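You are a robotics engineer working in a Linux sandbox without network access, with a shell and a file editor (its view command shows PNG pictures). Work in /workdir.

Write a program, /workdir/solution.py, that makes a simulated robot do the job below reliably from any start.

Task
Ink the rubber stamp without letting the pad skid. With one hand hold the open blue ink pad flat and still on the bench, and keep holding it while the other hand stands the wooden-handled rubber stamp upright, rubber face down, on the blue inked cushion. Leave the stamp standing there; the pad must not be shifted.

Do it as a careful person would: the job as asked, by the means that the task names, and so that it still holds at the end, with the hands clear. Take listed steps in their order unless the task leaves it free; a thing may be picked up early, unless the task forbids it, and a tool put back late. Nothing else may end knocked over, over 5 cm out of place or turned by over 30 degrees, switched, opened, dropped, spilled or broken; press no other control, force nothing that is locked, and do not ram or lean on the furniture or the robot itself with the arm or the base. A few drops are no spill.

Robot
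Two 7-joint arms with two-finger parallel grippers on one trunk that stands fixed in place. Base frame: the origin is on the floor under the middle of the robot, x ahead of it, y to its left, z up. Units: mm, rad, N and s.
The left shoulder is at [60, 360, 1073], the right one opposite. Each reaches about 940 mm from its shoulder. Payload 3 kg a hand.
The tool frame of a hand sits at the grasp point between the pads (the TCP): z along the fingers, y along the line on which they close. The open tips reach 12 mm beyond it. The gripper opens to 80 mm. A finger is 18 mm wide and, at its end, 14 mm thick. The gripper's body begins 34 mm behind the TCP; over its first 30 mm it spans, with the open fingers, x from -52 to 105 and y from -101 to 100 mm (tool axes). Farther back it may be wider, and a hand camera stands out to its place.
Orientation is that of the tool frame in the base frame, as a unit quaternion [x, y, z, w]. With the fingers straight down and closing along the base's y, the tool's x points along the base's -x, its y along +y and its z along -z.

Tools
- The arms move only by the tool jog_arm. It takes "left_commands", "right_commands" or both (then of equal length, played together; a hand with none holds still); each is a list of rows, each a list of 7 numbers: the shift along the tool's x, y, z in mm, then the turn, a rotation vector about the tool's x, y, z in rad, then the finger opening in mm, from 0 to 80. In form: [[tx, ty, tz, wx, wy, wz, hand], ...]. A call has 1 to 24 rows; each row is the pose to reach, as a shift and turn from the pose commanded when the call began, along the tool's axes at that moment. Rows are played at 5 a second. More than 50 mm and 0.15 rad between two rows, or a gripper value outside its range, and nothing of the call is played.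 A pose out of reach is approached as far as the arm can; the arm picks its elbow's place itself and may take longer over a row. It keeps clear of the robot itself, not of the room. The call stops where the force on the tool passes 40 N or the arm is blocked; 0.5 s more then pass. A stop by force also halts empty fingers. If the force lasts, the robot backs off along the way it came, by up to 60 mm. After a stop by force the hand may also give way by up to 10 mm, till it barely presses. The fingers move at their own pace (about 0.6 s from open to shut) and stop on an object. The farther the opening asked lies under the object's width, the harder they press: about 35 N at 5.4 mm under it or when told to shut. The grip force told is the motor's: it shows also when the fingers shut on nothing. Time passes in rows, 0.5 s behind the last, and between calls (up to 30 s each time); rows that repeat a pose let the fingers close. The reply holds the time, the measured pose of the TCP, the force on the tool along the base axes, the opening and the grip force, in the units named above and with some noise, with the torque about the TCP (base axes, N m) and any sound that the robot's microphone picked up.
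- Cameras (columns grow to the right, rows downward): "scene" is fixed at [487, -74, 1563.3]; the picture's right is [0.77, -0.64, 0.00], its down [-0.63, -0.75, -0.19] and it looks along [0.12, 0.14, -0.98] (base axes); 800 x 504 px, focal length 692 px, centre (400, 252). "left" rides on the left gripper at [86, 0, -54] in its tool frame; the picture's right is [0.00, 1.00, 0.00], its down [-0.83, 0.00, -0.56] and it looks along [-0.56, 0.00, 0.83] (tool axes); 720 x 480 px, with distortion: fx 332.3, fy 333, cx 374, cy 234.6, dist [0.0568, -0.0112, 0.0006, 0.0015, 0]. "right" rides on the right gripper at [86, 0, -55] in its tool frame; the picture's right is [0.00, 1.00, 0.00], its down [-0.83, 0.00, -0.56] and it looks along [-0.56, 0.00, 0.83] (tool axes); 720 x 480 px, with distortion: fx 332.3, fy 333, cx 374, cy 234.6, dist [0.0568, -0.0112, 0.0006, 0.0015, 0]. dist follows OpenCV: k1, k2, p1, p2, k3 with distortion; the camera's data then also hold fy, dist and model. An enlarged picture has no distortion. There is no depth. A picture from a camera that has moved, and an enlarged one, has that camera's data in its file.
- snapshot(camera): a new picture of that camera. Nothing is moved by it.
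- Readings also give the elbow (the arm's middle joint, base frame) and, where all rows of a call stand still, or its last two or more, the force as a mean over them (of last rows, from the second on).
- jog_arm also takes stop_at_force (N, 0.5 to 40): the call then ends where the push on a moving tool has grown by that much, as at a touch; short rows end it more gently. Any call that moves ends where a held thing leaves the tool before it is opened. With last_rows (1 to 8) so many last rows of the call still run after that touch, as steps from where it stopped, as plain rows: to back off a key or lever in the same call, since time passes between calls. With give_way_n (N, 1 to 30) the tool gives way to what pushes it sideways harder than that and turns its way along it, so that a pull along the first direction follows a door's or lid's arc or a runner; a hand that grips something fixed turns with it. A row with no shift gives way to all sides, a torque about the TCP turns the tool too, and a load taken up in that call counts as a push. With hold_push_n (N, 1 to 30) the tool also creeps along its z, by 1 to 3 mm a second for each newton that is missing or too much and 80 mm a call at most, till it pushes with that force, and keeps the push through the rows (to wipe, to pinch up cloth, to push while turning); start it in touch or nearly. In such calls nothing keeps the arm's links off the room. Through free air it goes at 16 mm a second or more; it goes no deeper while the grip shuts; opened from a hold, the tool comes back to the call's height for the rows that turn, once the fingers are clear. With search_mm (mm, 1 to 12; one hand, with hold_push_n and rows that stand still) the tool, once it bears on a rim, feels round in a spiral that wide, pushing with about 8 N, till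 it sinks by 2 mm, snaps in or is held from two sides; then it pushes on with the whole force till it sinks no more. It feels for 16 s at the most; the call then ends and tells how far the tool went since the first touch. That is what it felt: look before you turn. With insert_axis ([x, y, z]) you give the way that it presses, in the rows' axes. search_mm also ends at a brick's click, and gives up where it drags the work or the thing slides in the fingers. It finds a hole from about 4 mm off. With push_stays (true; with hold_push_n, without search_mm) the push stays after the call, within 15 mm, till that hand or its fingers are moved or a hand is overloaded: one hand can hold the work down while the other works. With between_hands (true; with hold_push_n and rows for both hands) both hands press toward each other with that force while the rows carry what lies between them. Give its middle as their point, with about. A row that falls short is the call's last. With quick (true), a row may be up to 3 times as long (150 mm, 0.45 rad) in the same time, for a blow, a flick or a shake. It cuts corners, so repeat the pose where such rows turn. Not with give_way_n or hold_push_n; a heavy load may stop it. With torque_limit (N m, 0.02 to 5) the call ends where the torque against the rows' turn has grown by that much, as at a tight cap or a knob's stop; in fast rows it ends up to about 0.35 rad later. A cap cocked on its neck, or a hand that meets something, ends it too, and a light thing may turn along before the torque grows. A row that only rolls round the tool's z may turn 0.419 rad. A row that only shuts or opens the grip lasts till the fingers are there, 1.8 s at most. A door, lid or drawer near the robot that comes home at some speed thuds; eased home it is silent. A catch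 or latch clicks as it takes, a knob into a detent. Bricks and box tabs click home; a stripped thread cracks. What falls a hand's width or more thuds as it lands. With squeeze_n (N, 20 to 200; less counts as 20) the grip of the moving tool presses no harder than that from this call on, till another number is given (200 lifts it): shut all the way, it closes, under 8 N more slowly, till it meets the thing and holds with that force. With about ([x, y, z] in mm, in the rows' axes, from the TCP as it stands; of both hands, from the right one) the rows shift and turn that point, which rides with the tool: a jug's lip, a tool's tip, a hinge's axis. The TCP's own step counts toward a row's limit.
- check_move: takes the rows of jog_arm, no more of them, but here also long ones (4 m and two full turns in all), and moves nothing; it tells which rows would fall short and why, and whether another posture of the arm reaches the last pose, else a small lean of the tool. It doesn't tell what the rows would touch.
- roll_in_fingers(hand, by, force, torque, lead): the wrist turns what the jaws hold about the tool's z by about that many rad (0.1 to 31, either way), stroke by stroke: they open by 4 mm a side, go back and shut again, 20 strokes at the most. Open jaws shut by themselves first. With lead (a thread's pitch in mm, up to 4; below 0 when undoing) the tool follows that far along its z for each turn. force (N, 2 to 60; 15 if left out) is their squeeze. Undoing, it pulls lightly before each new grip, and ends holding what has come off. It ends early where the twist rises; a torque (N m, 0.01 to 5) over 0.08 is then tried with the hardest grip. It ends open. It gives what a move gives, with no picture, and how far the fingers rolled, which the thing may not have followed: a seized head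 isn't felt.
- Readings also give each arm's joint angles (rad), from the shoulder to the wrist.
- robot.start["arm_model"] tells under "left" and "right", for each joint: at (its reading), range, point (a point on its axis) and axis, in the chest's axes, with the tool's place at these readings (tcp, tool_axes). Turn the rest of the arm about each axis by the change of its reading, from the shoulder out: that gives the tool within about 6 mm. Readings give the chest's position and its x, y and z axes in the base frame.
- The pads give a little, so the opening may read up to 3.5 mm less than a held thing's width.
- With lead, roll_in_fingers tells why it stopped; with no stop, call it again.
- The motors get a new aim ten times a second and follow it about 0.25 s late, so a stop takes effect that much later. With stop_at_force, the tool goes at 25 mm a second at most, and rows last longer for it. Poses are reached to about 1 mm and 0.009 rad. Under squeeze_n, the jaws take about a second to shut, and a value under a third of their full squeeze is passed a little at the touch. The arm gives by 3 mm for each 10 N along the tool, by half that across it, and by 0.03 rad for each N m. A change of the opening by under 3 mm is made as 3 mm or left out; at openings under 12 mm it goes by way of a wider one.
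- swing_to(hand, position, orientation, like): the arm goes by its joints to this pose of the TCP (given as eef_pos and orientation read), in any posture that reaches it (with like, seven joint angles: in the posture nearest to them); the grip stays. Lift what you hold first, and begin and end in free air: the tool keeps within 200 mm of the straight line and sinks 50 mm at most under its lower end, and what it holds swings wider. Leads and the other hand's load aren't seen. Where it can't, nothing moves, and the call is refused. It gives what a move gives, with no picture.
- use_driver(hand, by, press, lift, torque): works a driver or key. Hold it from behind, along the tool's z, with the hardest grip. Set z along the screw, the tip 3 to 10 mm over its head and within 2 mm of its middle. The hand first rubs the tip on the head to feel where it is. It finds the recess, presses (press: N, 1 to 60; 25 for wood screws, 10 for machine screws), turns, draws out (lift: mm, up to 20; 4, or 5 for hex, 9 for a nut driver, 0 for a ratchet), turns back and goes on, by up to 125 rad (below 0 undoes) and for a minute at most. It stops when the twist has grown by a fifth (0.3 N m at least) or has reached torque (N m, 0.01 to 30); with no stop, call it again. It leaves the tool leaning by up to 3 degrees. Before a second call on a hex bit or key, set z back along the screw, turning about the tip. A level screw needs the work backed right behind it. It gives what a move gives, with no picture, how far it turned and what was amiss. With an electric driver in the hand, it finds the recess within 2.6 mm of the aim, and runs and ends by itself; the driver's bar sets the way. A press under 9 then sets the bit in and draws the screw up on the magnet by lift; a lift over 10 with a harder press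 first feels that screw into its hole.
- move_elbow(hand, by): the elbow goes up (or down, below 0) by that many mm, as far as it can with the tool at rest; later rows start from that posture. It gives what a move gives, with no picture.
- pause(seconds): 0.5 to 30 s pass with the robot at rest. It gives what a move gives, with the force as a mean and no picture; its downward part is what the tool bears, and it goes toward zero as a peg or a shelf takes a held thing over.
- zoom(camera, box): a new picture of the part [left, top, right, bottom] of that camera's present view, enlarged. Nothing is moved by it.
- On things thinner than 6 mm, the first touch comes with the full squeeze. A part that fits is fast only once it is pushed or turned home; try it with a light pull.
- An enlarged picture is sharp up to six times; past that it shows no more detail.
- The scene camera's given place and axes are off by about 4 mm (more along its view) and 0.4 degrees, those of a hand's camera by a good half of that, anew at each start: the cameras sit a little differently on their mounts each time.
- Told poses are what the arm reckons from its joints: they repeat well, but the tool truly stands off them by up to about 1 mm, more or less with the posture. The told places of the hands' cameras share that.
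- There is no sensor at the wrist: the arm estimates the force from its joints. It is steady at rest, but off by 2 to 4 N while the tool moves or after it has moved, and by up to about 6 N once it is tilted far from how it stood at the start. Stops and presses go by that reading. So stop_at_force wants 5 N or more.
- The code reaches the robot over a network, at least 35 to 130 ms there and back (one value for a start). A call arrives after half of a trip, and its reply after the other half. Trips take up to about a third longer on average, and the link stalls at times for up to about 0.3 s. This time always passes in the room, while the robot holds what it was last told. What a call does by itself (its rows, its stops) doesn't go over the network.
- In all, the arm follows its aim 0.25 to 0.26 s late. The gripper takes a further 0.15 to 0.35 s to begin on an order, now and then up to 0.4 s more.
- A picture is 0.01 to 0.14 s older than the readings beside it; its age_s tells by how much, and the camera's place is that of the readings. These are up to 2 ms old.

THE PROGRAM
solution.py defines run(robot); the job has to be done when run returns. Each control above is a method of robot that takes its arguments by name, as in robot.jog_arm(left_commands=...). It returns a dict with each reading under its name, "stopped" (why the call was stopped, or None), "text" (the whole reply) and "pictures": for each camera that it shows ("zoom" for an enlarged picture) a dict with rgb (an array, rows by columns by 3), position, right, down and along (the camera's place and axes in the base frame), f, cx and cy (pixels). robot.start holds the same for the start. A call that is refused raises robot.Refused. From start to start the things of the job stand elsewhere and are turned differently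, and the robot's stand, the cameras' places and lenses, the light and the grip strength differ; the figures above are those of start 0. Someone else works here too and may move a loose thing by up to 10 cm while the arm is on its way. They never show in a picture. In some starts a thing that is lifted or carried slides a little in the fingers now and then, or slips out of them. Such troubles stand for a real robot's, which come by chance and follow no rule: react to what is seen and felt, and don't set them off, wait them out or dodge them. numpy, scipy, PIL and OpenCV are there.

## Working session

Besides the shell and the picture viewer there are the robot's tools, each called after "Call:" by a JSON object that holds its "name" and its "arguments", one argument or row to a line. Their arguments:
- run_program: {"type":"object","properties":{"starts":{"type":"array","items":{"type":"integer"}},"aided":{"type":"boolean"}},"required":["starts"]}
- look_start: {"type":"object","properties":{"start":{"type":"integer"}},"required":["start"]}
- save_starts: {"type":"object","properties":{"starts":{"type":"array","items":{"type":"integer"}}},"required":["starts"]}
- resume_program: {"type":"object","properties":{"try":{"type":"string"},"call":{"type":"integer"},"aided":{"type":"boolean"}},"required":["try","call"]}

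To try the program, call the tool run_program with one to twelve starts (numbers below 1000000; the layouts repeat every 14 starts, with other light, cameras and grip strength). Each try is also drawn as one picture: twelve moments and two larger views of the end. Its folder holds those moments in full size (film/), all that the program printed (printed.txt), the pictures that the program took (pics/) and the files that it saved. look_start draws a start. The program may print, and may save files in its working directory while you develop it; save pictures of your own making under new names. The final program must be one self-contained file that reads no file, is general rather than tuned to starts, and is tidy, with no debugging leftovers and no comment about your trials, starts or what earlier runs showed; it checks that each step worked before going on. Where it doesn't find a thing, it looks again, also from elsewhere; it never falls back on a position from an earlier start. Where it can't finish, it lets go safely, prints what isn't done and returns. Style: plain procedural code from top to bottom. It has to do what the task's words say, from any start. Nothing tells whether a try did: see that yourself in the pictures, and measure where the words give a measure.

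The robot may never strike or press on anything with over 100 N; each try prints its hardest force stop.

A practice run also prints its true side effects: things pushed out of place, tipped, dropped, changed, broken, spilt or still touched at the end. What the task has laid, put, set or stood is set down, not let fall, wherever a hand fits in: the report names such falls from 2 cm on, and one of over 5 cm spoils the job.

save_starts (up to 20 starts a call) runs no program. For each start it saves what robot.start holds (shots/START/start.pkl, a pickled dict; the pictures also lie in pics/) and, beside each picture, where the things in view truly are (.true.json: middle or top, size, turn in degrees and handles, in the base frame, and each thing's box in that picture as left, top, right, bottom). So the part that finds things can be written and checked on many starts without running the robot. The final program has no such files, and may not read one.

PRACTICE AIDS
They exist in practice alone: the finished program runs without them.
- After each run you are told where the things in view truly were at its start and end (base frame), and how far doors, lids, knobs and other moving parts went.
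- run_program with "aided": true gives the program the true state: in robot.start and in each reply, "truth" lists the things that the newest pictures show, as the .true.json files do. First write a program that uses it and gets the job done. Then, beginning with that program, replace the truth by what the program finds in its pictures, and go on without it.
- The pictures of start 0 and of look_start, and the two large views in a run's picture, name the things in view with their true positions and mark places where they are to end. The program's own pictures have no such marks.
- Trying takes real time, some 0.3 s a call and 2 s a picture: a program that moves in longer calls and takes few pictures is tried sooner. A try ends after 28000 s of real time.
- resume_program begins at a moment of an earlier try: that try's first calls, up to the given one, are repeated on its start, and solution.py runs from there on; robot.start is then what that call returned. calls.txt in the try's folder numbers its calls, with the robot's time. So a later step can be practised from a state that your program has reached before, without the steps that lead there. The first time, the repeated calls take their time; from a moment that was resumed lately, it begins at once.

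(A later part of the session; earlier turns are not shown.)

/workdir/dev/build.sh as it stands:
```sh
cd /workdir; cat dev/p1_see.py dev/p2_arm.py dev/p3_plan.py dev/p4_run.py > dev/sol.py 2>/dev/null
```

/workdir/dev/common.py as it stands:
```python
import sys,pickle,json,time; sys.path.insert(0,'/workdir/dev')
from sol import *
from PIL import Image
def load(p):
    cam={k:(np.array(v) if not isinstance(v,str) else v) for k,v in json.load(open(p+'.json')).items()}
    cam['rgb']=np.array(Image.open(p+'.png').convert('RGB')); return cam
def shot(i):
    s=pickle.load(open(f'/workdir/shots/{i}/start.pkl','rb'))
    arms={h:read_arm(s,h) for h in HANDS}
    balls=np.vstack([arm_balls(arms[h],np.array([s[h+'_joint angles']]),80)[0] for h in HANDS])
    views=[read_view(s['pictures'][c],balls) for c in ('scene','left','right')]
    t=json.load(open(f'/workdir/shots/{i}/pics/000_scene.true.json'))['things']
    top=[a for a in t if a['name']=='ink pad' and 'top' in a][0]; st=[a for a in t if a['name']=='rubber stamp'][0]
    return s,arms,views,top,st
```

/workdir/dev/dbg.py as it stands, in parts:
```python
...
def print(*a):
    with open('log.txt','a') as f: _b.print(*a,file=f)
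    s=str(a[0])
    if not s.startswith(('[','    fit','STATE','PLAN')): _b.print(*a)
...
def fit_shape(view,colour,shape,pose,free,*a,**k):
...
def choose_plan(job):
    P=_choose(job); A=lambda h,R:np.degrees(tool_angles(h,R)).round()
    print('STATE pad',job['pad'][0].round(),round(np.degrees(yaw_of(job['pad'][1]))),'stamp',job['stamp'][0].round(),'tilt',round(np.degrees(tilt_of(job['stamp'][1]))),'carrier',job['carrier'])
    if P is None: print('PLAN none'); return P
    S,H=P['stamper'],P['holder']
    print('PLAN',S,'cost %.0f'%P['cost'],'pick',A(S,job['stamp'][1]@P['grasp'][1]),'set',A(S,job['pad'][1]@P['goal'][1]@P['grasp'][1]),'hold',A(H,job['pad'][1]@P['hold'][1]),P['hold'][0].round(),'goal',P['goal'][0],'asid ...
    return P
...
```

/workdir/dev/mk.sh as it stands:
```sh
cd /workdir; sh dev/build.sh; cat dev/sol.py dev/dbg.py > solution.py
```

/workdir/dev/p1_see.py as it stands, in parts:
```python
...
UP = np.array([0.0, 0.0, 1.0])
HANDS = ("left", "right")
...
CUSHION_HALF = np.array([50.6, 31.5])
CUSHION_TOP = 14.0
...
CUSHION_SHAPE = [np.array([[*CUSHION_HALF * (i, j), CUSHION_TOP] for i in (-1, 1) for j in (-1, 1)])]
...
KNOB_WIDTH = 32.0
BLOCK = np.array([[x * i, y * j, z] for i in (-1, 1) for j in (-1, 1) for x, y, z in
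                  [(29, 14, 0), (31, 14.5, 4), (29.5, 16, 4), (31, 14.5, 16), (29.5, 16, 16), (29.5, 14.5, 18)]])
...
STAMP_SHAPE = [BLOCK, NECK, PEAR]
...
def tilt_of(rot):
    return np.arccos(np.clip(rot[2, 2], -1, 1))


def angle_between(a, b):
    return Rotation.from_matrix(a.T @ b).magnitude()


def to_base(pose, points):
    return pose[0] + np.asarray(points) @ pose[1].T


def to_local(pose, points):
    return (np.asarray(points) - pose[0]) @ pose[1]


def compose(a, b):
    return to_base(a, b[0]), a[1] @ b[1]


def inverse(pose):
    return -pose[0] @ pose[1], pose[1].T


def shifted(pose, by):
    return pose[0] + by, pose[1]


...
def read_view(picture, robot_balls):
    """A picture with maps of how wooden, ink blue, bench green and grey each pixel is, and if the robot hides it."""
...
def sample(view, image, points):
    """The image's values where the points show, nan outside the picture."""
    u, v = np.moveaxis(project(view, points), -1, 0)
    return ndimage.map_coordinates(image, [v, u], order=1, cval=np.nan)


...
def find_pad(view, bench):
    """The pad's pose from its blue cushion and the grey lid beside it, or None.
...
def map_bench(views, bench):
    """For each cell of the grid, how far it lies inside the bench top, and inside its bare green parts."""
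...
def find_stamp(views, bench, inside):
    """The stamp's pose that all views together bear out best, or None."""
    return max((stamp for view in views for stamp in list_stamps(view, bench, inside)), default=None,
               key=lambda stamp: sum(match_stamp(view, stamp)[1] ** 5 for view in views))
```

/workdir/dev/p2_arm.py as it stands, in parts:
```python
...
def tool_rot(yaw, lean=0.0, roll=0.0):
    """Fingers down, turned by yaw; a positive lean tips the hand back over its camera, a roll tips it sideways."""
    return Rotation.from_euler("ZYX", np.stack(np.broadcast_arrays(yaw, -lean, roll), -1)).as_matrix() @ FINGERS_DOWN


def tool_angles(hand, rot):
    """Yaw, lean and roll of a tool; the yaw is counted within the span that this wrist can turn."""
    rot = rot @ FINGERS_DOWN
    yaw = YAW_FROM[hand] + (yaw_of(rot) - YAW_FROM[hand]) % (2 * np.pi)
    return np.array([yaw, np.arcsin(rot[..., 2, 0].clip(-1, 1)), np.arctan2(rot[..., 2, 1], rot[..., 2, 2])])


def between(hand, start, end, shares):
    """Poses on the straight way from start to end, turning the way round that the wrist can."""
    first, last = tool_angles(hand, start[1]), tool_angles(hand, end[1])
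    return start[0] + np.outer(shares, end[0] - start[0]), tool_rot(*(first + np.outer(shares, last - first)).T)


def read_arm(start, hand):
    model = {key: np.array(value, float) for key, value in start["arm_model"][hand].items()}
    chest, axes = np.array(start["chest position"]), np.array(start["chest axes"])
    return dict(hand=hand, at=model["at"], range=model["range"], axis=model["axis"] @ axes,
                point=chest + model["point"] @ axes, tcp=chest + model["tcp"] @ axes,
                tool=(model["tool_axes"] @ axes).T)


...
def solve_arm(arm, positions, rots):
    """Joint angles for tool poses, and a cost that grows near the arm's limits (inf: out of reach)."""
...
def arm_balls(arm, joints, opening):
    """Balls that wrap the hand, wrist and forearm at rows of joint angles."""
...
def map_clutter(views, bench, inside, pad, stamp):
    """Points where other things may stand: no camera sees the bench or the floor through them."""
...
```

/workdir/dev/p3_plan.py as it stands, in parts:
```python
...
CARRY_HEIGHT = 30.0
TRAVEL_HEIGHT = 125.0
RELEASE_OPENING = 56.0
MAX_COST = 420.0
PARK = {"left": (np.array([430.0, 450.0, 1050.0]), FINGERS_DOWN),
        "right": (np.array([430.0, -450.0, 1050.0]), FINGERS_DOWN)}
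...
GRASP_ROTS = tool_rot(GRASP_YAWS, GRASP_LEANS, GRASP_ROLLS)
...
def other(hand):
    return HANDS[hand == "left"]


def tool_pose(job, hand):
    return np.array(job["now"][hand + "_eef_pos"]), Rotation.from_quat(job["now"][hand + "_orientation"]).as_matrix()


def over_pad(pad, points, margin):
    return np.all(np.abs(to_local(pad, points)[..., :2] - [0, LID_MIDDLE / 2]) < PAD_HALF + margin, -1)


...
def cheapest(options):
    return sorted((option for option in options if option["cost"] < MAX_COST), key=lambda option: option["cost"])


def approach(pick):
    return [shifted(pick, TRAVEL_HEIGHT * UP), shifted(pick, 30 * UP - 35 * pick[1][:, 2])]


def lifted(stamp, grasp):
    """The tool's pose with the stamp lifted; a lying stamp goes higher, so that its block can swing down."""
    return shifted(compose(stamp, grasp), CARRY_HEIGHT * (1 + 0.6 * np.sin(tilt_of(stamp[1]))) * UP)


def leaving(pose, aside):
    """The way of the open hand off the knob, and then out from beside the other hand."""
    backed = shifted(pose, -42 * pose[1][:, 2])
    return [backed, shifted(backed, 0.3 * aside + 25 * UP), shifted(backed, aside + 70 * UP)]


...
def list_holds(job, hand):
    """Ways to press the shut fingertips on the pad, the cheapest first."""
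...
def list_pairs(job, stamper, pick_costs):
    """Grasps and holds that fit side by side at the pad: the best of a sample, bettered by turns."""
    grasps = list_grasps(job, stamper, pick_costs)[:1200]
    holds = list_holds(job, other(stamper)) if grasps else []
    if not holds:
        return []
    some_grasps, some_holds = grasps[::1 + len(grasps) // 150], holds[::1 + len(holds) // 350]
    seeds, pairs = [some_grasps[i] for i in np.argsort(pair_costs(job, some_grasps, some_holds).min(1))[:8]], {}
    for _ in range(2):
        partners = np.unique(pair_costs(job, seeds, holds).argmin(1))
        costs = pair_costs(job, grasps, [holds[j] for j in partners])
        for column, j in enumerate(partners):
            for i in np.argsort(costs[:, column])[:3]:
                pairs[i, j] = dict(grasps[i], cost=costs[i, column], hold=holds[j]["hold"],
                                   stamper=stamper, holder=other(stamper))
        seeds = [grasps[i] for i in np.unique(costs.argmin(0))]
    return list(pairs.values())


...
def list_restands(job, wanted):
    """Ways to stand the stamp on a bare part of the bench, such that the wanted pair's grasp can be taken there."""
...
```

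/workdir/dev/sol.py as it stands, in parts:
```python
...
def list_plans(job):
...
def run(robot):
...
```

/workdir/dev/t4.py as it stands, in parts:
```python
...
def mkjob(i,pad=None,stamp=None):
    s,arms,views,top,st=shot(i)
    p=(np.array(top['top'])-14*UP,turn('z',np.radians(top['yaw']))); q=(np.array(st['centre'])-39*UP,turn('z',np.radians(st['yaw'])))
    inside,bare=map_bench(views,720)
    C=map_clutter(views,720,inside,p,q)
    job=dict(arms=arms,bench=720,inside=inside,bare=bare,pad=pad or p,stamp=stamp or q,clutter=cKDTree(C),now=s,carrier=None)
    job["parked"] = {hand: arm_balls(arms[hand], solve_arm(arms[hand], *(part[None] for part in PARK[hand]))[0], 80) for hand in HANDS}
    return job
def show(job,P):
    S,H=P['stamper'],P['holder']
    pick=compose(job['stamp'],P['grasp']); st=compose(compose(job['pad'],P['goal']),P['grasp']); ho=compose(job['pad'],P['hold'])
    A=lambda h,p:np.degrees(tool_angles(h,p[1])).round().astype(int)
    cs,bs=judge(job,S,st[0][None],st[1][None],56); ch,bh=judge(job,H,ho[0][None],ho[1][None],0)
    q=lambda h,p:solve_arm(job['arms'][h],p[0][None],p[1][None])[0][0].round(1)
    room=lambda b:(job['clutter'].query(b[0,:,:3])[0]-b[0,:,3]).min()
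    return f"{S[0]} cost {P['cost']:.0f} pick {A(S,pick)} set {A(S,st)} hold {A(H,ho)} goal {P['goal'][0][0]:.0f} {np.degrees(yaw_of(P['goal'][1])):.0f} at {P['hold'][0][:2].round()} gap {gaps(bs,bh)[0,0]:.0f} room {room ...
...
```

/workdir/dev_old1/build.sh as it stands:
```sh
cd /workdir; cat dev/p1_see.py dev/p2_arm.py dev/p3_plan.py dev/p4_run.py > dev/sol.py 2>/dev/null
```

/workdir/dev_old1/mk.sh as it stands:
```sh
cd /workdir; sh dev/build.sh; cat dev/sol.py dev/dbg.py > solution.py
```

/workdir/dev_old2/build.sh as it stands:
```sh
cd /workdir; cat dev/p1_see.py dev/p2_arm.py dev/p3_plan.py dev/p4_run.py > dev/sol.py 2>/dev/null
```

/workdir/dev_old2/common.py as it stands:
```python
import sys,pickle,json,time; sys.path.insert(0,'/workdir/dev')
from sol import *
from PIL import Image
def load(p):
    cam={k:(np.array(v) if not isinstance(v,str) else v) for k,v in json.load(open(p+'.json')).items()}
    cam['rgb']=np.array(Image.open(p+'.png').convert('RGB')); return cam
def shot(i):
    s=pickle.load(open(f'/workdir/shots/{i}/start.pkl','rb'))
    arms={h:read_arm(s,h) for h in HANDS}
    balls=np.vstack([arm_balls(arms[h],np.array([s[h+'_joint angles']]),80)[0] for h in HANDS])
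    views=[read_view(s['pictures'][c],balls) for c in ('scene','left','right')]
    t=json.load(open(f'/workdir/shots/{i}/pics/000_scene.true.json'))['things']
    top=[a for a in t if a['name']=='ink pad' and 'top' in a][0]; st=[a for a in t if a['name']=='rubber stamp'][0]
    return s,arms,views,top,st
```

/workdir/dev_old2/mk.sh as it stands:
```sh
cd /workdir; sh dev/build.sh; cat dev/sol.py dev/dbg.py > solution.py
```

```bash
cd /workdir/dev; export OMP_NUM_THREADS=1 OPENBLAS_NUM_THREADS=1; cat > /tmp/prof.py <<'EOF'
import sys; sys.path.insert(0,'/workdir/dev')
from t4 import *
import cProfile,pstats
job=mkjob(0)
cProfile.run('list_plans(job)','/tmp/p.out')
pstats.Stats('/tmp/p.out').sort_stats('tottime').print_stats(12)
pstats.Stats('/tmp/p.out').sort_stats('cumtime').print_stats(14)
EOF
python3 /tmp/prof.py | grep -v "^$" | cut -c1-150
```

```text
Fri Dec 25 03:20:31 2026    /tmp/p.out
         1415094 function calls (1395843 primitive calls) in 12.184 seconds
   Ordered by: internal time
   List reduced from 237 to 12 due to restriction <12>
   ncalls  tottime  percall  cumtime  percall filename:lineno(function)
      300    2.456    0.008    5.247    0.017 /workdir/dev/sol.py:357(gaps)
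    10796    2.199    0.000    2.199    0.000 {built-in method scipy.spatial._distance_pybind.cdist_euclidean}
     2990    1.632    0.001    1.868    0.001 /workdir/dev/sol.py:305(forward)
      130    1.209    0.009    5.570    0.043 /workdir/dev/sol.py:317(solve_arm)
      130    0.664    0.005    6.427    0.049 /workdir/dev/sol.py:427(judge)
    37784    0.616    0.000    0.616    0.000 {method 'reduce' of 'numpy.ufunc' objects}
Fri Dec 25 03:20:31 2026    /tmp/p.out
         1415094 function calls (1395843 primitive calls) in 12.184 seconds
   Ordered by: cumulative time
   List reduced from 237 to 14 due to restriction <14>
   ncalls  tottime  percall  cumtime  percall filename:lineno(function)
        1    0.000    0.000   12.184   12.184 {built-in method builtins.exec}
        1    0.000    0.000   12.184   12.184 <string>:1(<module>)
        1    0.000    0.000   12.184   12.184 /workdir/dev/sol.py:582(list_plans)
8586/7922    0.014    0.000   10.134    0.001 {built-in method builtins.sorted}
      6/2    0.000    0.000   10.128    5.064 /workdir/dev/sol.py:458(cheapest)
 18621/46    0.005    0.000   10.128    0.220 /workdir/dev/sol.py:459(<genexpr>)
       40    0.015    0.000   10.128    0.253 /workdir/dev/sol.py:584(<genexpr>)
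        2    0.004    0.002    9.781    4.891 /workdir/dev/sol.py:537(list_pairs)
      130    0.664    0.005    6.427    0.049 /workdir/dev/sol.py:427(judge)
      130    1.209    0.009    5.570    0.043 /workdir/dev/sol.py:317(solve_arm)
       10    0.029    0.003    5.374    0.537 /workdir/dev/sol.py:529(pair_costs)
      300    2.456    0.008    5.247    0.017 /workdir/dev/sol.py:357(gaps)
        2    0.002    0.001    3.437    1.718 /workdir/dev/sol.py:516(list_holds)
```

```bash
cd /workdir; cat > dev/p4_run.py <<'EOF'


# ---------------------------------------------------------------- moving

class Setback(Exception):
    """A step didn't work as it should; the job is begun anew."""


def as_rows(origin, poses, opening):
    return [[*to_local(origin, position).tolist(), *Rotation.from_matrix(origin[1].T @ rot).as_rotvec().tolist(),
             float(opening)] for position, rot in poses]


def jog(job, hand, poses, opening, **options):
    """Play the poses as rows of one call; tells why the call was stopped, if it was."""
    job["now"] = job["robot"].jog_arm(**{hand + "_commands": as_rows(tool_pose(job, hand), poses, opening)}, **options)
    if job["carrier"] and job["now"][job["carrier"] + "_gripper_width"] < 0.6 * KNOB_WIDTH:
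        job["carrier"] = None
        raise Setback("the stamp isn't between the fingers")
    return job["now"]["stopped"]


def move(job, hand, poses, opening, step=36.0, **options):
    """Go through the poses on straight legs of step mm a row, and check that the hand has arrived."""
    way = []
    for start, end in zip([tool_pose(job, hand), *poses], poses):
        swing = np.abs(tool_angles(hand, end[1]) - tool_angles(hand, start[1])).sum()
        count = int(max(np.linalg.norm(end[0] - start[0]) / step, swing / min(0.12, step / 200))) + 1
        way += zip(*between(hand, start, end, np.arange(1, count + 1) / count))
    for first in range(0, len(way), 24):
        part = way[first:first + 24]
        stopped = jog(job, hand, part, opening, **options)
        position, rot = tool_pose(job, hand)
        if np.linalg.norm(position - part[-1][0]) > 10 or angle_between(rot, part[-1][1]) > 0.06:
            raise Setback(f"the {hand} hand didn't get where it should ({stopped or 'it fell short'})")


def set_fingers(job, hand, opening):
    jog(job, hand, [tool_pose(job, hand)] * 3, opening)


def lower_to_touch(job, hand, pose):
    """Lower the shut hand slowly till it meets something near pose; a stop higher up counts only if it repeats."""
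    for _ in range(4):
        before = tool_pose(job, hand)[0][2] - pose[0][2]
        stopped = jog(job, hand, [shifted(pose, z * UP) for z in np.linspace(before, -12, 15)[1:]], 0, stop_at_force=5)
        height = tool_pose(job, hand)[0][2] - pose[0][2]
        if not stopped or height < 5 or before - 1 < height < 14:
            return bool(stopped)
    return False


def park(job, hand):
    """Take an empty hand straight up from whatever it is near, and then back beside the trunk."""
    pose = tool_pose(job, hand)
    if job["bench"] is not None and pose[0][2] < job["bench"] + TRAVEL_HEIGHT:
        opening = np.clip(job["now"][hand + "_gripper_width"], 0, 80)
        move(job, hand, [shifted(pose, 20 * UP), shifted(pose, TRAVEL_HEIGHT * UP)], opening, step=24)
    if np.linalg.norm(pose[0] - PARK[hand][0]) > 10:
        move(job, hand, [PARK[hand]], 80)


def park_empty_hands(job):
    for hand in sorted(HANDS, key=lambda hand: -tool_pose(job, hand)[0][2]):
        if hand != job["carrier"]:
            park(job, hand)


# ---------------------------------------------------------------- looking

CAMERAS = ("scene", *HANDS)
LOOKOUTS = [(520, 220, 0.0), (700, 260, 0.0), (560, 330, 0.9)]


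def as_view(job, picture):
    return read_view(picture, np.vstack([arm_balls(job["arms"][hand], np.array([job["now"][hand + "_joint angles"]]),
                                                   job["now"][hand + "_gripper_width"])[0] for hand in HANDS]))


def look(job, camera):
    return as_view(job, job["robot"].snapshot(camera=camera)["pictures"][camera])


def look_around(job):
    """Yield all views so far: first with the empty hands parked, then from one lookout after another."""
    park_empty_hands(job)
    views = [look(job, camera) for camera in CAMERAS]
    yield views
    for x, y, yaw in () if job["carrier"] else LOOKOUTS:
        for hand, side in zip(HANDS, (1, -1)):
            move(job, hand, [(np.array([x, side * y, PARK[hand][0][2]]), tool_rot(side * yaw))], 80)
        views += [look(job, hand) for hand in HANDS]
        yield views


def survey(job, views):
    """Find the pad, the stamp, the bench and what else stands on it; False if pad or stamp doesn't show."""
    pads = [pad for pad in (find_pad(view, job["bench"]) for view in views) if pad is not None]
    if job["carrier"]:
        stamp = compose(tool_pose(job, job["carrier"]), inverse(job["grasp"]))
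        job.update(bare=map_bench(views, job["bench"])[1], stamp=shifted(stamp, -CARRY_HEIGHT * UP))
    elif pads:
        bench = job["bench"] if job["bench"] is not None else np.median([pad[0][2] for pad in pads])
        inside, bare = map_bench(views, bench)
        stamp = find_stamp(views, bench, inside)
        if stamp is None:
            return False
        job.update(bench=bench, inside=inside, bare=bare, stamp=stamp,
                   clutter=cKDTree(map_clutter(views, bench, inside, pads[0], stamp)))
    if pads:
        job["pad"] = np.append(pads[0][0][:2], job["bench"]), pads[0][1]
    return bool(pads)


def cushion_in_sight(view, pad):
    """The share of the cushion that the robot doesn't hide, less for a view from low down."""
    spots = to_base(pad, [[x, y, CUSHION_TOP] for x in range(-50, 51, 10) for y in range(-30, 31, 10)])
    sight = view["position"] - spots
    return np.mean((sample(view, view["clear"], spots) > 0.5) * sight[:, 2] / np.linalg.norm(sight, axis=1))


def match_pad(view, pad):
    return fit_shape(view, "blue", CUSHION_SHAPE, pad, [4, 4, 3, 0, 0, 0.05], size=200, must_show=0.3)


def check_pad(job, views):
    """Measure the pad again, if one of the views shows enough of it."""
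    view = max(views, key=lambda view: cushion_in_sight(view, job["pad"]))
    if cushion_in_sight(view, job["pad"]) > 0.3:
        pad, contrast = match_pad(view, job["pad"])
        if contrast < 0.7 or np.linalg.norm((pad[0] - job["pad"][0])[:2]) > 20:
            raise Setback("the pad isn't where it was")
        job["pad"] = np.append(pad[0][:2], job["bench"]), pad[1]


def check_grasp(job, view):
    """Measure how the stamp sits in the fingers; one that has turned in them calls for another plan."""
    tool, before = tool_pose(job, job["carrier"]), job["grasp"]
    stamp, contrast = fit_shape(view, "wood", STAMP_SHAPE, compose(tool, inverse(before)),
                                [3, 3, 3, 0.08, 0.08, 0.08], KNOB, size=150, must_show=0.5)
    if contrast > 0.6:
        job["grasp"] = compose(inverse(stamp), tool)


# ---------------------------------------------------------------- the steps of the job

def within_reach(job, plan):
    """Ask the robot whether both arms can go the plan's ways."""
    stamper, holder = plan["stamper"], plan["holder"]
    pick, hold = compose(job["stamp"], plan["grasp"]), compose(job["pad"], plan["hold"])
    down = compose(compose(job["pad"], plan["goal"]), plan["grasp"])
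    wait = shifted(down, plan["aside"] + CARRY_HEIGHT * UP)
    keys = {stamper: [tool_pose(job, stamper), shifted(pick, TRAVEL_HEIGHT * UP), pick, wait, wait, wait, down],
            holder: [PARK[holder]] * 4 + [shifted(hold, TRAVEL_HEIGHT * UP), hold, hold]}
    commands = {}
    for hand, poses in keys.items():
        origin = tool_pose(job, hand)
        legs = [between(hand, a, b, [1 / 3, 2 / 3, 1]) for a, b in zip([origin, *poses], poses)]
        commands[hand + "_commands"] = as_rows(origin, [pose for leg in legs for pose in zip(*leg)],
                                               KNOB_WIDTH if hand == stamper else 0)
    return "fall short" not in job["robot"].check_move(**commands)["text"]


def choose_plan(job):
    """The cheapest plan, or None. Where the stamp's present place makes it hard, the plan is to restand it first."""
    plan = next((plan for plan in list_plans(job)[:8] if within_reach(job, plan)), None)
    if plan is None or (plan["cost"] > 140 and job["restands"] < 2):
        pairs = cheapest(pair for hand in HANDS for pair in list_pairs(job, hand, np.zeros(len(GRASP_ROTS))))
        if pairs and (plan is None or pairs[0]["cost"] + 100 < plan["cost"]):
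            return next(iter(list_restands(job, pairs[0])), plan)
    return plan


def pick_up_stamp(job, hand, grasp):
    park(job, other(hand))
    move(job, hand, approach(compose(job["stamp"], grasp)), 80)
    for least_contrast, farthest in ((0.7, 35), (0.6, 12)):
        stamp, contrast = fit_shape(look(job, hand), "wood", STAMP_SHAPE, job["stamp"], [5, 5, 5, 0, 0, 0.12],
                                    KNOB, size=150, must_show=0.7)
        if contrast < least_contrast or np.linalg.norm(stamp[0] - job["stamp"][0]) > farthest:
            raise Setback("the stamp isn't where it was")
        job["stamp"] = stamp
        move(job, hand, [compose(stamp, grasp)], 80, step=10, stop_at_force=9)
    if tilt_of(stamp[1]) < 0.5 and not over_pad(job["pad"], stamp[0], 30):
        job["bench"] = job["pad"][0][2] = stamp[0][2]
    set_fingers(job, hand, 0)
    job.update(carrier=hand, grasp=compose(inverse(stamp), tool_pose(job, hand)))
    move(job, hand, [lifted(stamp, job["grasp"])], 0, step=10)


def let_go(job):
    hand, job["carrier"] = job["carrier"], None
    set_fingers(job, hand, RELEASE_OPENING)
    if job["now"][hand + "_gripper_width"] < KNOB_WIDTH + 12:
        set_fingers(job, hand, 80)


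def stand_on_bench(job, plan):
    """Stand the stamp on a bare part of the bench, where it can be taken with a better grasp."""
    hand = plan["stamper"]
    if not job["carrier"]:
        pick_up_stamp(job, hand, plan["grasp"])
    for _ in range(2):
        move(job, hand, [lifted(plan["goal"], job["grasp"])], 0, step=20)
        check_grasp(job, look(job, hand))
    if not lower_to_touch(job, hand, compose(plan["goal"], job["grasp"])):
        raise Setback("the stamp didn't meet the bench")
    let_go(job)
    job["restands"] += 1


def hold_pad(job, plan):
    hand = plan["holder"]
    for height in (TRAVEL_HEIGHT, 45):
        move(job, hand, [shifted(compose(job["pad"], plan["hold"]), height * UP)], 80)
        check_pad(job, [look(job, camera) for camera in CAMERAS])
    hold = compose(job["pad"], plan["hold"])
    set_fingers(job, hand, 0)
    move(job, hand, [shifted(hold, 22 * UP)], 0, step=12)
    if not lower_to_touch(job, hand, hold):
        raise Setback("the fingers didn't meet the pad")
    tool = tool_pose(job, hand)
    jog(job, hand, [tool] * 8, 0, hold_push_n=HOLD_FORCE, push_stays=True, insert_axis=(-UP @ tool[1]).tolist())


def stand_on_cushion(job, plan):
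    """Bring the stamp's face over the cushion, aim again from there and set it down while the pad is held."""
    hand = plan["stamper"]
    for _ in range(2):
        view = look(job, hand)
        check_grasp(job, view)
        if angle_between(job["grasp"][1], plan["grasp"][1]) > 0.22:
            raise Setback("the stamp has turned in the fingers")
        check_pad(job, [view])
        goal = compose(job["pad"], plan["goal"])
        rot = goal[1] @ plan["grasp"][1]
        down = goal[0] - rot @ inverse(job["grasp"])[0], rot
        move(job, hand, [shifted(down, (CARRY_HEIGHT - CUSHION_TOP) * UP)], 0, step=16)
    if job["now"][plan["holder"] + "_wrist_force"][2] < HOLD_FORCE / 2:
        raise Setback("the pad isn't held")
    if not lower_to_touch(job, hand, down):
        raise Setback("the stamp didn't meet the cushion")
    let_go(job)


def ink_stamp(job, plan):
    """Fetch the stamp, hold the pad, stand the stamp on it; whatever happens, the hands part in due order."""
    stamper, holder = plan["stamper"], plan["holder"]
    if not job["carrier"]:
        pick_up_stamp(job, stamper, plan["grasp"])
    down = compose(compose(job["pad"], plan["goal"]), plan["grasp"])
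    over = shifted(down, (CARRY_HEIGHT - CUSHION_TOP) * UP)
    move(job, stamper, [shifted(over, plan["aside"])], 0, step=24)
    try:
        hold_pad(job, plan)
        try:
            stand_on_cushion(job, plan)
        finally:
            pose = tool_pose(job, stamper)
            if job["carrier"]:
                move(job, stamper, [(np.append(pose[0][:2], over[0][2]), pose[1]), shifted(over, plan["aside"])], 0,
                     step=16)
            else:
                move(job, stamper, leaving(pose, down[0] + plan["aside"] - pose[0]), RELEASE_OPENING, step=16)
                park(job, stamper)
    finally:
        park(job, holder)


def stamp_stands_on_cushion(job, plan):
    for views in look_around(job):
        view = max(views, key=lambda view: cushion_in_sight(view, job["pad"]))
        if cushion_in_sight(view, job["pad"]) > 0.6:
            break
    pad, pad_contrast = match_pad(view, job["pad"])
    stamp, stamp_contrast = fit_shape(view, "wood", STAMP_SHAPE, compose(pad, plan["goal"]), [4, 4, 0, 0, 0, 0.1],
                                      size=150)
    face = to_local(pad, to_base(stamp, BLOCK[BLOCK[:, 2] == 0]))[:, :2]
    return min(pad_contrast, stamp_contrast) > 0.7 and np.all(np.abs(face) < CUSHION_HALF)


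def free_hands(job):
    """Set a held stamp down, on a bare place if one is in reach, and park both hands."""
    for plan in list_restands(job, None)[:1] if job["carrier"] else ():
        stand_on_bench(job, plan)
    if job["carrier"]:
        lower_to_touch(job, job["carrier"], shifted(tool_pose(job, job["carrier"]), -1.5 * CARRY_HEIGHT * UP))
        let_go(job)
    park_empty_hands(job)


def run(robot):
    arms = {hand: read_arm(robot.start, hand) for hand in HANDS}
    job = dict(robot=robot, now=robot.start, arms=arms, bench=None, carrier=None, restands=0)
    job["parked"] = {hand: arm_balls(arms[hand], solve_arm(arms[hand], *(part[None] for part in PARK[hand]))[0], 80)
                     for hand in HANDS}
    found = survey(job, [as_view(job, robot.start["pictures"][camera]) for camera in CAMERAS])
    for attempt in range(8):
        try:
            if not (found and attempt == 0) and not any(survey(job, views) for views in look_around(job)):
                free_hands(job)
                raise Setback("the pad or the stamp isn't to be seen")
            plan = choose_plan(job)
            if plan is None:
                print("There is no way for both hands to work at the pad, as things lie.")
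                break
            if "hold" not in plan:
                stand_on_bench(job, plan)
                continue
            ink_stamp(job, plan)
            if not stamp_stands_on_cushion(job, plan):
                raise Setback("the stamp doesn't stand on the cushion")
            print("Done: the stamp stands on the cushion.")
            return
        except (Setback, robot.Refused) as setback:
            print("Setback:", setback)
    try:
        free_hands(job)
    except (Setback, robot.Refused) as setback:
        print("Setback:", setback)
    print("Not done: the stamp has not been stood on the cushion of the held pad.")
EOF
python3 - <<'EOF'
p='/workdir/dev/p3_plan.py'; s=open(p).read()
s=s.replace("RELEASE_OPENING = 56.0\n","RELEASE_OPENING = 56.0\nHOLD_FORCE = 8\n")
s=s.replace("holds = list_holds(job, other(stamper)) if grasps else []","holds = list_holds(job, other(stamper))[:3000] if grasps else []")
open(p,'w').write(s)
p='/workdir/dev/p4_run.py'; s=open(p).read()
s=s.replace('''    """Measure how the stamp sits in the fingers; one that has turned in them calls for another plan."""
    tool, before = tool_pose(job, job["carrier"]), job["grasp"]
    stamp, contrast = fit_shape(view, "wood", STAMP_SHAPE, compose(tool, inverse(before)),''','''    """Measure how the stamp sits in the fingers, where it may have slid."""
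    tool = tool_pose(job, job["carrier"])
    stamp, contrast = fit_shape(view, "wood", STAMP_SHAPE, compose(tool, inverse(job["grasp"])),''')
open(p,'w').write(s)
p='/workdir/dev/dbg.py'; s=open(p).read()
s=s.replace('''    S,H=P['stamper'],P['holder']
''','''    if 'hold' not in P:
        S=P['stamper']; print('PLAN restand',S,'cost %.0f'%P['cost'],'pick',A(S,job['stamp'][1]@P['grasp'][1]),'set',A(S,P['goal'][1]@P['grasp'][1]),'at',P['goal'][0].round()); return P
    S,H=P['stamper'],P['holder']
''')
open(p,'w').write(s)
EOF
sh dev/mk.sh; cd dev; export OMP_NUM_THREADS=1 OPENBLAS_NUM_THREADS=1; cat t_see.py; (python3 t_see.py 0 14 > /tmp/a.txt 2>&1 & python3 t_see.py 14 28 > /tmp/b.txt 2>&1; wait); cat /tmp/a.txt /tmp/b.txt
```

```text
from common import *
for i in range(int(sys.argv[1]),int(sys.argv[2])):
    s,arms,views,top,st=shot(i); t0=time.time()
    line=f'{i:2d}'
    pads=[find_pad(v,None) for v in views]
    for c,p in zip('slr',pads):
        line+=f' |{c[0]} '+('pad -' if p is None else 'pad %s %.0f'%((p[0]+14*UP-top['top']).round().astype(int), (np.degrees(yaw_of(p[1]))-top['yaw']+180)%360-180))
    b=np.median([p[0][2] for p in pads if p is not None])
    inside,bare=map_bench(views,b); line+=' bench %.0f edge %d'%(b,GRID_X[np.argmax(inside[:,150]>0)])
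    q=find_stamp(views,b,inside)
    line+=' st -' if q is None else ' st %s %.0f t%.0f'%((q[0]+39*UP-st['centre']).round().astype(int)[:2], (np.degrees(yaw_of(q[1]))-st['yaw']+90)%180-90,np.degrees(tilt_of(q[1])))
    print(line,'%.1fs'%(time.time()-t0))
 0 |s pad [1 4 3] 0 |l pad [ 2 -2 -5] 0 |r pad [ 3  1 -3] 0 bench 717 edge 565 st [3 4] 0 t0 3.0s
 1 |s pad [ 0  4 -8] 0 |l pad - |r pad [ 4  1 -3] -0 bench 714 edge 665 st [-1  6] -0 t0 2.6s
 2 |s pad [-3 10  1] -0 |l pad [-2 -1  0] -1 |r pad - bench 720 edge 610 st [ -8 -11] -1 t0 1.8s
 3 |s pad [-9 -1  4] 0 |l pad [-2 -8 -4] -0 |r pad [ 1 -3 -6] -0 bench 716 edge 605 st [-10   3] 1 t0 2.6s
 4 |s pad [2 1 6] -0 |l pad [-4  1 -1] -0 |r pad [-3 -2  3] -1 bench 723 edge 560 st [-5  0] -4 t0 1.8s
 5 |s pad [-1 -4 -4] -1 |l pad - |r pad [ 0  2 -3] -1 bench 716 edge 615 st [ 0 -2] 0 t0 2.1s
 6 |s pad [  2   5 -11] -0 |l pad - |r pad [-1 -2  3] 0 bench 716 edge 615 st [4 4] 0 t0 2.0s
 7 |s pad [-5 -3 -2] -0 |l pad [  5  -9 -14] -0 |r pad [-2  4  2] -0 bench 718 edge 610 st [-1 -3] -3 t0 3.1s
 8 |s pad [ 3 -1  1] 0 |l pad - |r pad - bench 721 edge 665 st [-3 -7] -3 t0 2.1s
 9 |s pad [-1 -1 -6] 1 |l pad - |r pad [-1 -2  0] 0 bench 717 edge 615 st [3 3] -1 t0 2.4s
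10 |s pad [-2  2 -8] 0 |l pad [-3 -1  5] 1 |r pad [ 1  1 -1] 0 bench 719 edge 555 st [ 1 -3] 0 t0 3.1s
11 |s pad [-1  2 14] -0 |l pad - |r pad [2 0 0] -0 bench 727 edge 560 st [-2  1] 1 t0 2.6s
12 |s pad [-1 -1  4] 1 |l pad - |r pad - bench 724 edge 565 st [-3  1] -2 t0 1.9s
13 |s pad [ 5  4 -3] 1 |l pad [ 0 -3 -8] 1 |r pad - bench 714 edge 665 st [-1 -1] -4 t0 1.9s
14 |s pad [ -3  11 -12] 0 |l pad - |r pad - bench 708 edge 565 st [-1 10] -1 t0 2.0s
15 |s pad [-3 -7 -6] 0 |l pad - |r pad [ 1 -1  1] -1 bench 718 edge 665 st [-4 -6] 2 t0 2.0s
16 |s pad [ 0  8 -3] 0 |l pad [ 1 -5 -5] -0 |r pad [0 1 0] -0 bench 717 edge 615 st [ 0 -3] 2 t0 2.9s
17 |s pad [3 0 4] 0 |l pad [ 0 -4 -5] -0 |r pad [ 0 -1  0] 0 bench 720 edge 615 st [2 1] 1 t0 4.5s
18 |s pad [ 1  1 -6] 0 |l pad - |r pad [-1  0  0] -0 bench 717 edge 565 st [ 2 -3] -3 t0 2.4s
19 |s pad [-8  3  9] 1 |l pad [-3  5  3] 0 |r pad - bench 726 edge 610 st [-3  1] 2 t0 3.5s
20 |s pad [ 0 -2  4] 1 |l pad [-2 -3  0] 0 |r pad - bench 722 edge 615 st [-2 -2] 1 t0 3.3s
21 |s pad [-2 -7  2] 0 |l pad [-2 -2 -2] -0 |r pad - bench 720 edge 615 st [-4 -7] -1 t0 4.6s
22 |s pad [-2 -1 -6] -0 |l pad - |r pad [-2  0 -3] 0 bench 716 edge 665 st [1 2] -7 t0 2.2s
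23 |s pad [ 5 -4  4] 0 |l pad [-2 -5  3] 0 |r pad [ 0 -3 -3] 0 bench 723 edge 610 st [ 6 -1] -2 t0 2.5s
24 |s pad [-4 -6 10] 0 |l pad - |r pad - bench 730 edge 560 st [-5 11] 3 t0 2.6s
25 |s pad [ 2 -5  6] -1 |l pad [-8  5  5] -0 |r pad [-3 -3  4] -1 bench 725 edge 560 st [ 3 -6] 2 t0 2.8s
26 |s pad [  2 -12   3] 1 |l pad - |r pad [-2 -3  1] 1 bench 722 edge 565 st [2 0] -2 t0 2.4s
27 |s pad [-8  0 -2] -0 |l pad - |r pad - bench 718 edge 660 st [-7  1] -1 t0 1.7s
```

```bash
cd /workdir; python3 - <<'EOF'
p='/workdir/dev/p4_run.py'; s=open(p).read()
s=s.replace('''    """Measure the pad again, if one of the views shows enough of it."""
    view = max(views, key=lambda view: cushion_in_sight(view, job["pad"]))
''','''    """Measure the pad again in the first view that shows it well, else in the best, if that shows enough."""
    view = max(views, key=lambda view: min(cushion_in_sight(view, job["pad"]), 0.45))
''')
s=s.replace('''        check_pad(job, [look(job, camera) for camera in CAMERAS])''','''        check_pad(job, [look(job, camera) for camera in (hand, "scene", other(hand))])''')
s=s.replace('''        check_pad(job, [view])''','''        check_pad(job, [view, look(job, other(hand))])''')
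open(p,'w').write(s)
EOF
sh dev/mk.sh
```

```text
(no output)
```

Call:
{"name": "run_program", "arguments": {
  "starts": [14,15,16,17,18,19,20,21,22,23,24,25],
  "aided": true
}}

```text
start 14: the program ran to its end; ended at 85 s after 53 calls; force stops 0; side effects: none; picture: runs/010_start14/film.png
truly, at the start (base frame, mm): ink pad middle [605.0, 35.0, 728.0], turned 11.0 degrees; rubber stamp middle [762.0, 11.0, 759.0], turned 49.0 degrees; ink pad top [612.0, -1.0, 734.0], turned 11.0 degrees; based vacuum jug middle [633.0, -498.0, 841.0], turned 78.0 degrees; marker pen middle [750.0, -260.0, 729.0], turned 0.0 degrees; jug lid middle [629.0, -519.0, 729.0], turned to 0.0 degrees (shut 0.0, open 70.0); socket wrench middle [950.0, 60.0, 756.0], turned -10.0 degrees
truly, at the end (base frame, mm): ink pad middle [648.0, -1.0, 728.0], turned 11.0 degrees; rubber stamp middle [654.0, -38.0, 773.0], turned -170.0 degrees; ink pad top [655.0, -36.0, 734.0], turned 11.0 degrees; jug base middle [628.0, -522.0, 960.0], turned 78.0 degrees; based vacuum jug middle [633.0, -498.0, 841.0], turned 78.0 degrees; jug lid middle [629.0, -519.0, 729.0], turned to 0.0 degrees (shut 0.0, open 70.0); socket wrench middle [638.0, -688.0, 756.0], turned -136.0 degrees
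truly, parts that move: jug lid turns from 0 (shut) to 70 (open) degrees: 0 at the start, 0 to 0 on the way, 0 at the end
Setback: the pad isn't where it was
Done: the stamp stands on the cushion.

start 15: the program ran to its end; ended at 67 s after 39 calls; force stops 0; side effects: none; picture: runs/010_start15/film.png
truly, at the start (base frame, mm): ink pad middle [715.0, 26.0, 728.0], turned 88.0 degrees; rubber stamp middle [726.0, 158.0, 759.0], turned 64.0 degrees; ink pad top [751.0, 25.0, 734.0], turned 88.0 degrees; marker pen middle [850.0, -260.0, 729.0], turned 0.0 degrees; based vacuum jug middle [733.0, -498.0, 841.0], turned 78.0 degrees; jug lid middle [729.0, -519.0, 729.0], turned to 0.0 degrees (shut 0.0, open 70.0)
truly, at the end (base frame, mm): ink pad middle [714.0, 26.0, 728.0], turned 87.0 degrees; rubber stamp middle [751.0, 36.0, 773.0], turned 90.0 degrees; ink pad top [750.0, 24.0, 734.0], turned 87.0 degrees; jug base middle [728.0, -522.0, 960.0], turned 78.0 degrees; based vacuum jug middle [733.0, -498.0, 841.0], turned 78.0 degrees; jug lid middle [729.0, -519.0, 729.0], turned to 0.0 degrees (shut 0.0, open 70.0)
truly, parts that move: jug lid turns from 0 (shut) to 70 (open) degrees: 0 at the start, 0 to 0 on the way, 0 at the end
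Done: the stamp stands on the cushion.

start 16: the program ran to its end; ended at 267 s after 189 calls; force stops 0; side effects: none; picture: runs/010_start16/film.png
truly, at the start (base frame, mm): ink pad middle [790.0, -49.0, 728.0], turned -89.0 degrees; rubber stamp middle [706.0, 73.0, 759.0], turned -74.0 degrees; ink pad top [754.0, -50.0, 734.0], turned -89.0 degrees; marker pen middle [800.0, -310.0, 729.0], turned 0.0 degrees; based vacuum jug middle [683.0, -548.0, 841.0], turned 78.0 degrees; jug lid middle [679.0, -569.0, 729.0], turned to 0.0 degrees (shut 0.0, open 70.0)
truly, at the end (base frame, mm): ink pad middle [790.0, -50.0, 728.0], turned -90.0 degrees; rubber stamp middle [813.0, 90.0, 759.0], turned -47.0 degrees; ink pad top [754.0, -50.0, 734.0], turned -90.0 degrees; jug base middle [678.0, -572.0, 960.0], turned 78.0 degrees; based vacuum jug middle [683.0, -548.0, 841.0], turned 78.0 degrees; jug lid middle [679.0, -569.0, 729.0], turned to 0.0 degrees (shut 0.0, open 70.0)
truly, parts that move: jug lid turns from 0 (shut) to 70 (open) degrees: 0 at the start, 0 to 0 on the way, 0 at the end
Setback: the pad isn't where it was
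Setback: the pad isn't where it was
Setback: the pad isn't where it was
Setback: the pad isn't where it was
Setback: the pad isn't where it was
Setback: the pad isn't where it was
Setback: the pad isn't where it was
Setback: the pad isn't where it was
Not done: the stamp has not been stood on the cushion of the held pad.

start 17: the program ran to its end; ended at 89 s after 52 calls; force stops 0; side effects: none; picture: runs/010_start17/film.png
truly, at the start (base frame, mm): ink pad middle [709.0, -118.0, 728.0], turned -64.0 degrees; rubber stamp middle [678.0, 46.0, 759.0], turned -131.0 degrees; ink pad top [676.0, -134.0, 734.0], turned -64.0 degrees; jug base middle [678.0, -572.0, 960.0], turned 78.0 degrees; based vacuum jug middle [683.0, -548.0, 841.0], turned 78.0 degrees
truly, at the end (base frame, mm): ink pad middle [743.0, -203.0, 728.0], turned -61.0 degrees; rubber stamp middle [716.0, -234.0, 773.0], turned -60.0 degrees; ink pad top [711.0, -220.0, 734.0], turned -61.0 degrees; jug base middle [678.0, -572.0, 960.0], turned 78.0 degrees; based vacuum jug middle [683.0, -548.0, 841.0], turned 78.0 degrees; jug lid middle [679.0, -569.0, 729.0], turned to 0.0 degrees (shut 0.0, open 70.0)
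truly, parts that move: jug lid turns from 0 (shut) to 70 (open) degrees: 0 at the start, 0 to 0 on the way, 0 at the end
Setback: the pad isn't where it was
Done: the stamp stands on the cushion.

start 18: the program ran to its end; ended at 74 s after 37 calls; force stops 0; side effects: none; picture: runs/010_start18/film.png
truly, at the start (base frame, mm): ink pad middle [710.0, -72.0, 728.0], turned -23.0 degrees; rubber stamp middle [647.0, 147.0, 759.0], turned 170.0 degrees; ink pad top [696.0, -105.0, 734.0], turned -23.0 degrees; marker pen middle [750.0, -260.0, 729.0], turned 0.0 degrees; jug base middle [628.0, -522.0, 960.0], turned 78.0 degrees; based vacuum jug middle [633.0, -498.0, 841.0], turned 78.0 degrees; jug lid middle [629.0, -519.0, 729.0], turned to 0.0 degrees (shut 0.0, open 70.0)
truly, at the end (base frame, mm): ink pad middle [711.0, -72.0, 728.0], turned -24.0 degrees; rubber stamp middle [695.0, -107.0, 773.0], turned 155.0 degrees; ink pad top [696.0, -105.0, 734.0], turned -24.0 degrees; jug base middle [628.0, -522.0, 960.0], turned 78.0 degrees; based vacuum jug middle [633.0, -498.0, 841.0], turned 78.0 degrees; jug lid middle [629.0, -519.0, 729.0], turned to 0.0 degrees (shut 0.0, open 70.0); socket wrench middle [638.0, -688.0, 756.0], turned -136.0 degrees
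truly, parts that move: jug lid turns from 0 (shut) to 70 (open) degrees: 0 at the start, 0 to 0 on the way, 0 at the end
Done: the stamp stands on the cushion.

start 19: the program ran to its end; ended at 65 s after 37 calls; force stops 0; side effects: none; picture: runs/010_start19/film.png
truly, at the start (base frame, mm): ink pad middle [770.0, -71.0, 728.0], turned 113.0 degrees; rubber stamp middle [760.0, 218.0, 759.0], turned 158.0 degrees; ink pad top [803.0, -57.0, 734.0], turned 113.0 degrees; marker pen middle [800.0, -310.0, 729.0], turned 0.0 degrees; based vacuum jug middle [683.0, -548.0, 841.0], turned 78.0 degrees; jug lid middle [679.0, -569.0, 729.0], turned to 0.0 degrees (shut 0.0, open 70.0)
truly, at the end (base frame, mm): ink pad middle [768.0, -72.0, 728.0], turned 113.0 degrees; rubber stamp middle [798.0, -44.0, 773.0], turned 115.0 degrees; ink pad top [801.0, -58.0, 734.0], turned 113.0 degrees; jug base middle [678.0, -572.0, 960.0], turned 78.0 degrees; based vacuum jug middle [683.0, -548.0, 841.0], turned 78.0 degrees; jug lid middle [679.0, -569.0, 729.0], turned to 0.0 degrees (shut 0.0, open 70.0)
truly, parts that move: jug lid turns from 0 (shut) to 70 (open) degrees: 0 at the start, 0 to 0 on the way, 0 at the end
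Done: the stamp stands on the cushion.

start 20: the program ran to its end; ended at 62 s after 37 calls; force stops 0; side effects: none; picture: runs/010_start20/film.png
truly, at the start (base frame, mm): ink pad middle [680.0, -55.0, 728.0], turned 85.0 degrees; rubber stamp middle [832.0, 172.0, 759.0], turned 108.0 degrees; ink pad top [716.0, -58.0, 734.0], turned 85.0 degrees; jug base middle [678.0, -472.0, 960.0], turned 78.0 degrees; based vacuum jug middle [683.0, -448.0, 841.0], turned 78.0 degrees; marker pen middle [800.0, -210.0, 729.0], turned 0.0 degrees; jug lid middle [679.0, -469.0, 729.0], turned to 0.0 degrees (shut 0.0, open 70.0)
truly, at the end (base frame, mm): ink pad middle [681.0, -55.0, 728.0], turned 85.0 degrees; rubber stamp middle [717.0, -58.0, 773.0], turned 88.0 degrees; ink pad top [717.0, -58.0, 734.0], turned 85.0 degrees; jug base middle [678.0, -472.0, 960.0], turned 78.0 degrees; based vacuum jug middle [683.0, -448.0, 841.0], turned 78.0 degrees; jug lid middle [679.0, -469.0, 729.0], turned to 0.0 degrees (shut 0.0, open 70.0); socket wrench middle [688.0, -638.0, 756.0], turned -136.0 degrees
truly, parts that move: jug lid turns from 0 (shut) to 70 (open) degrees: 0 at the start, 0 to 0 on the way, 0 at the end
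Done: the stamp stands on the cushion.

start 21: the program ran to its end; ended at 66 s after 39 calls; force stops 0; side effects: none; picture: runs/010_start21/film.png
truly, at the start (base frame, mm): ink pad middle [735.0, 54.0, 728.0], turned -137.0 degrees; rubber stamp middle [665.0, 294.0, 759.0], turned -148.0 degrees; ink pad top [710.0, 80.0, 734.0], turned -137.0 degrees; jug base middle [678.0, -522.0, 960.0], turned 78.0 degrees; based vacuum jug middle [683.0, -498.0, 841.0], turned 78.0 degrees; socket wrench middle [688.0, -688.0, 756.0], turned -136.0 degrees; jug lid middle [679.0, -519.0, 729.0], turned to 0.0 degrees (shut 0.0, open 70.0); jug base middle [759.0, -850.0, 896.0], turned -52.0 degrees; jug base middle [761.0, -850.0, 878.0], turned 80.0 degrees; jug base middle [761.0, -850.0, 860.0], turned -171.0 degrees; jug base middle [760.0, -850.0, 842.0], turned 35.0 degrees; jug base middle [761.0, -850.0, 824.0], turned 156.0 degrees; jug base middle [760.0, -850.0, 806.0], turned 62.0 degrees; jug base middle [760.0, -850.0, 788.0], turned -36.0 degrees; jug base middle [759.0, -850.0, 770.0], turned 9.0 degrees; jug base middle [760.0, -849.0, 752.0], turned 172.0 degrees
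truly, at the end (base frame, mm): ink pad middle [735.0, 53.0, 728.0], turned -137.0 degrees; rubber stamp middle [718.0, 88.0, 773.0], turned -138.0 degrees; ink pad top [711.0, 80.0, 734.0], turned -137.0 degrees; jug base middle [678.0, -522.0, 960.0], turned 78.0 degrees; based vacuum jug middle [683.0, -498.0, 841.0], turned 78.0 degrees; jug lid middle [679.0, -519.0, 729.0], turned to 0.0 degrees (shut 0.0, open 70.0)
truly, parts that move: jug lid turns from 0 (shut) to 70 (open) degrees: 0 at the start, 0 to 0 on the way, 0 at the end
Done: the stamp stands on the cushion.

start 22: the program ran to its end; ended at 65 s after 37 calls; force stops 0; side effects: none; picture: runs/010_start22/film.png
truly, at the start (base frame, mm): ink pad middle [837.0, -14.0, 728.0], turned 21.0 degrees; rubber stamp middle [748.0, 164.0, 759.0], turned 130.0 degrees; ink pad top [850.0, -48.0, 734.0], turned 21.0 degrees; based vacuum jug middle [733.0, -498.0, 841.0], turned 78.0 degrees
truly, at the end (base frame, mm): ink pad middle [840.0, -15.0, 728.0], turned 21.0 degrees; rubber stamp middle [843.0, -57.0, 773.0], turned -158.0 degrees; ink pad top [853.0, -49.0, 734.0], turned 21.0 degrees; jug base middle [728.0, -522.0, 960.0], turned 78.0 degrees; based vacuum jug middle [733.0, -498.0, 841.0], turned 78.0 degrees; jug lid middle [729.0, -519.0, 729.0], turned to 0.0 degrees (shut 0.0, open 70.0)
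truly, parts that move: jug lid turns from 0 (shut) to 70 (open) degrees: 0 at the start, 0 to 0 on the way, 0 at the end
Done: the stamp stands on the cushion.

start 23: the program ran to its end; ended at 149 s after 74 calls; force stops 0; side effects: none; picture: runs/010_start23/film.png
truly, at the start (base frame, mm): ink pad middle [729.0, -18.0, 728.0], turned 107.0 degrees; rubber stamp middle [681.0, 209.0, 759.0], turned 120.0 degrees; ink pad top [764.0, -7.0, 734.0], turned 107.0 degrees; marker pen middle [800.0, -260.0, 729.0], turned 0.0 degrees; based vacuum jug middle [683.0, -498.0, 841.0], turned 78.0 degrees; jug lid middle [679.0, -519.0, 729.0], turned to 0.0 degrees (shut 0.0, open 70.0)
truly, at the end (base frame, mm): ink pad middle [783.0, -95.0, 728.0], turned 102.0 degrees; rubber stamp middle [820.0, -90.0, 773.0], turned 99.0 degrees; ink pad top [818.0, -88.0, 734.0], turned 102.0 degrees; jug base middle [678.0, -522.0, 960.0], turned 78.0 degrees; based vacuum jug middle [683.0, -498.0, 841.0], turned 78.0 degrees; jug lid middle [679.0, -519.0, 729.0], turned to 0.0 degrees (shut 0.0, open 70.0)
truly, parts that move: jug lid turns from 0 (shut) to 70 (open) degrees: 0 at the start, 0 to 0 on the way, 0 at the end
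Setback: the pad isn't where it was
Done: the stamp stands on the cushion.

start 24: the program ran to its end; ended at 122 s after 54 calls; force stops 0; side effects: none; picture: runs/010_start24/film.png
truly, at the start (base frame, mm): ink pad middle [731.0, 178.0, 728.0], turned -93.0 degrees; rubber stamp middle [596.0, 242.0, 759.0], turned -70.0 degrees; ink pad top [695.0, 180.0, 734.0], turned -93.0 degrees; marker pen middle [750.0, -210.0, 729.0], turned 0.0 degrees
truly, at the end (base frame, mm): ink pad middle [732.0, 178.0, 728.0], turned -93.0 degrees; rubber stamp middle [696.0, 169.0, 773.0], turned -94.0 degrees; ink pad top [696.0, 180.0, 734.0], turned -93.0 degrees; jug base middle [628.0, -472.0, 960.0], turned 78.0 degrees; based vacuum jug middle [633.0, -448.0, 841.0], turned 78.0 degrees; jug lid middle [629.0, -469.0, 729.0], turned to 0.0 degrees (shut 0.0, open 70.0); socket wrench middle [638.0, -638.0, 756.0], turned -136.0 degrees
truly, parts that move: jug lid turns from 0 (shut) to 70 (open) degrees: 0 at the start, 0 to 0 on the way, 0 at the end
Setback: the stamp isn't where it was
Setback: the stamp isn't where it was
Done: the stamp stands on the cushion.

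start 25: the program ran to its end; ended at 69 s after 38 calls; force stops 0; side effects: none; picture: runs/010_start25/film.png
truly, at the start (base frame, mm): ink pad middle [646.0, -117.0, 728.0], turned 104.0 degrees; rubber stamp middle [739.0, 348.0, 759.0], turned -138.0 degrees; ink pad top [681.0, -109.0, 734.0], turned 104.0 degrees; marker pen middle [750.0, -260.0, 729.0], turned 0.0 degrees; based vacuum jug middle [633.0, -498.0, 841.0], turned 78.0 degrees; jug lid middle [629.0, -519.0, 729.0], turned to 0.0 degrees (shut 0.0, open 70.0)
truly, at the end (base frame, mm): ink pad middle [646.0, -117.0, 728.0], turned 103.0 degrees; rubber stamp middle [685.0, -107.0, 773.0], turned 105.0 degrees; ink pad top [681.0, -109.0, 734.0], turned 103.0 degrees; jug base middle [628.0, -522.0, 960.0], turned 78.0 degrees; based vacuum jug middle [633.0, -498.0, 841.0], turned 78.0 degrees; jug lid middle [629.0, -519.0, 729.0], turned to 0.0 degrees (shut 0.0, open 70.0); socket wrench middle [638.0, -688.0, 756.0], turned -136.0 degrees
truly, parts that move: jug lid turns from 0 (shut) to 70 (open) degrees: 0 at the start, 0 to 0 on the way, 0 at the end
Done: the stamp stands on the cushion.
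```

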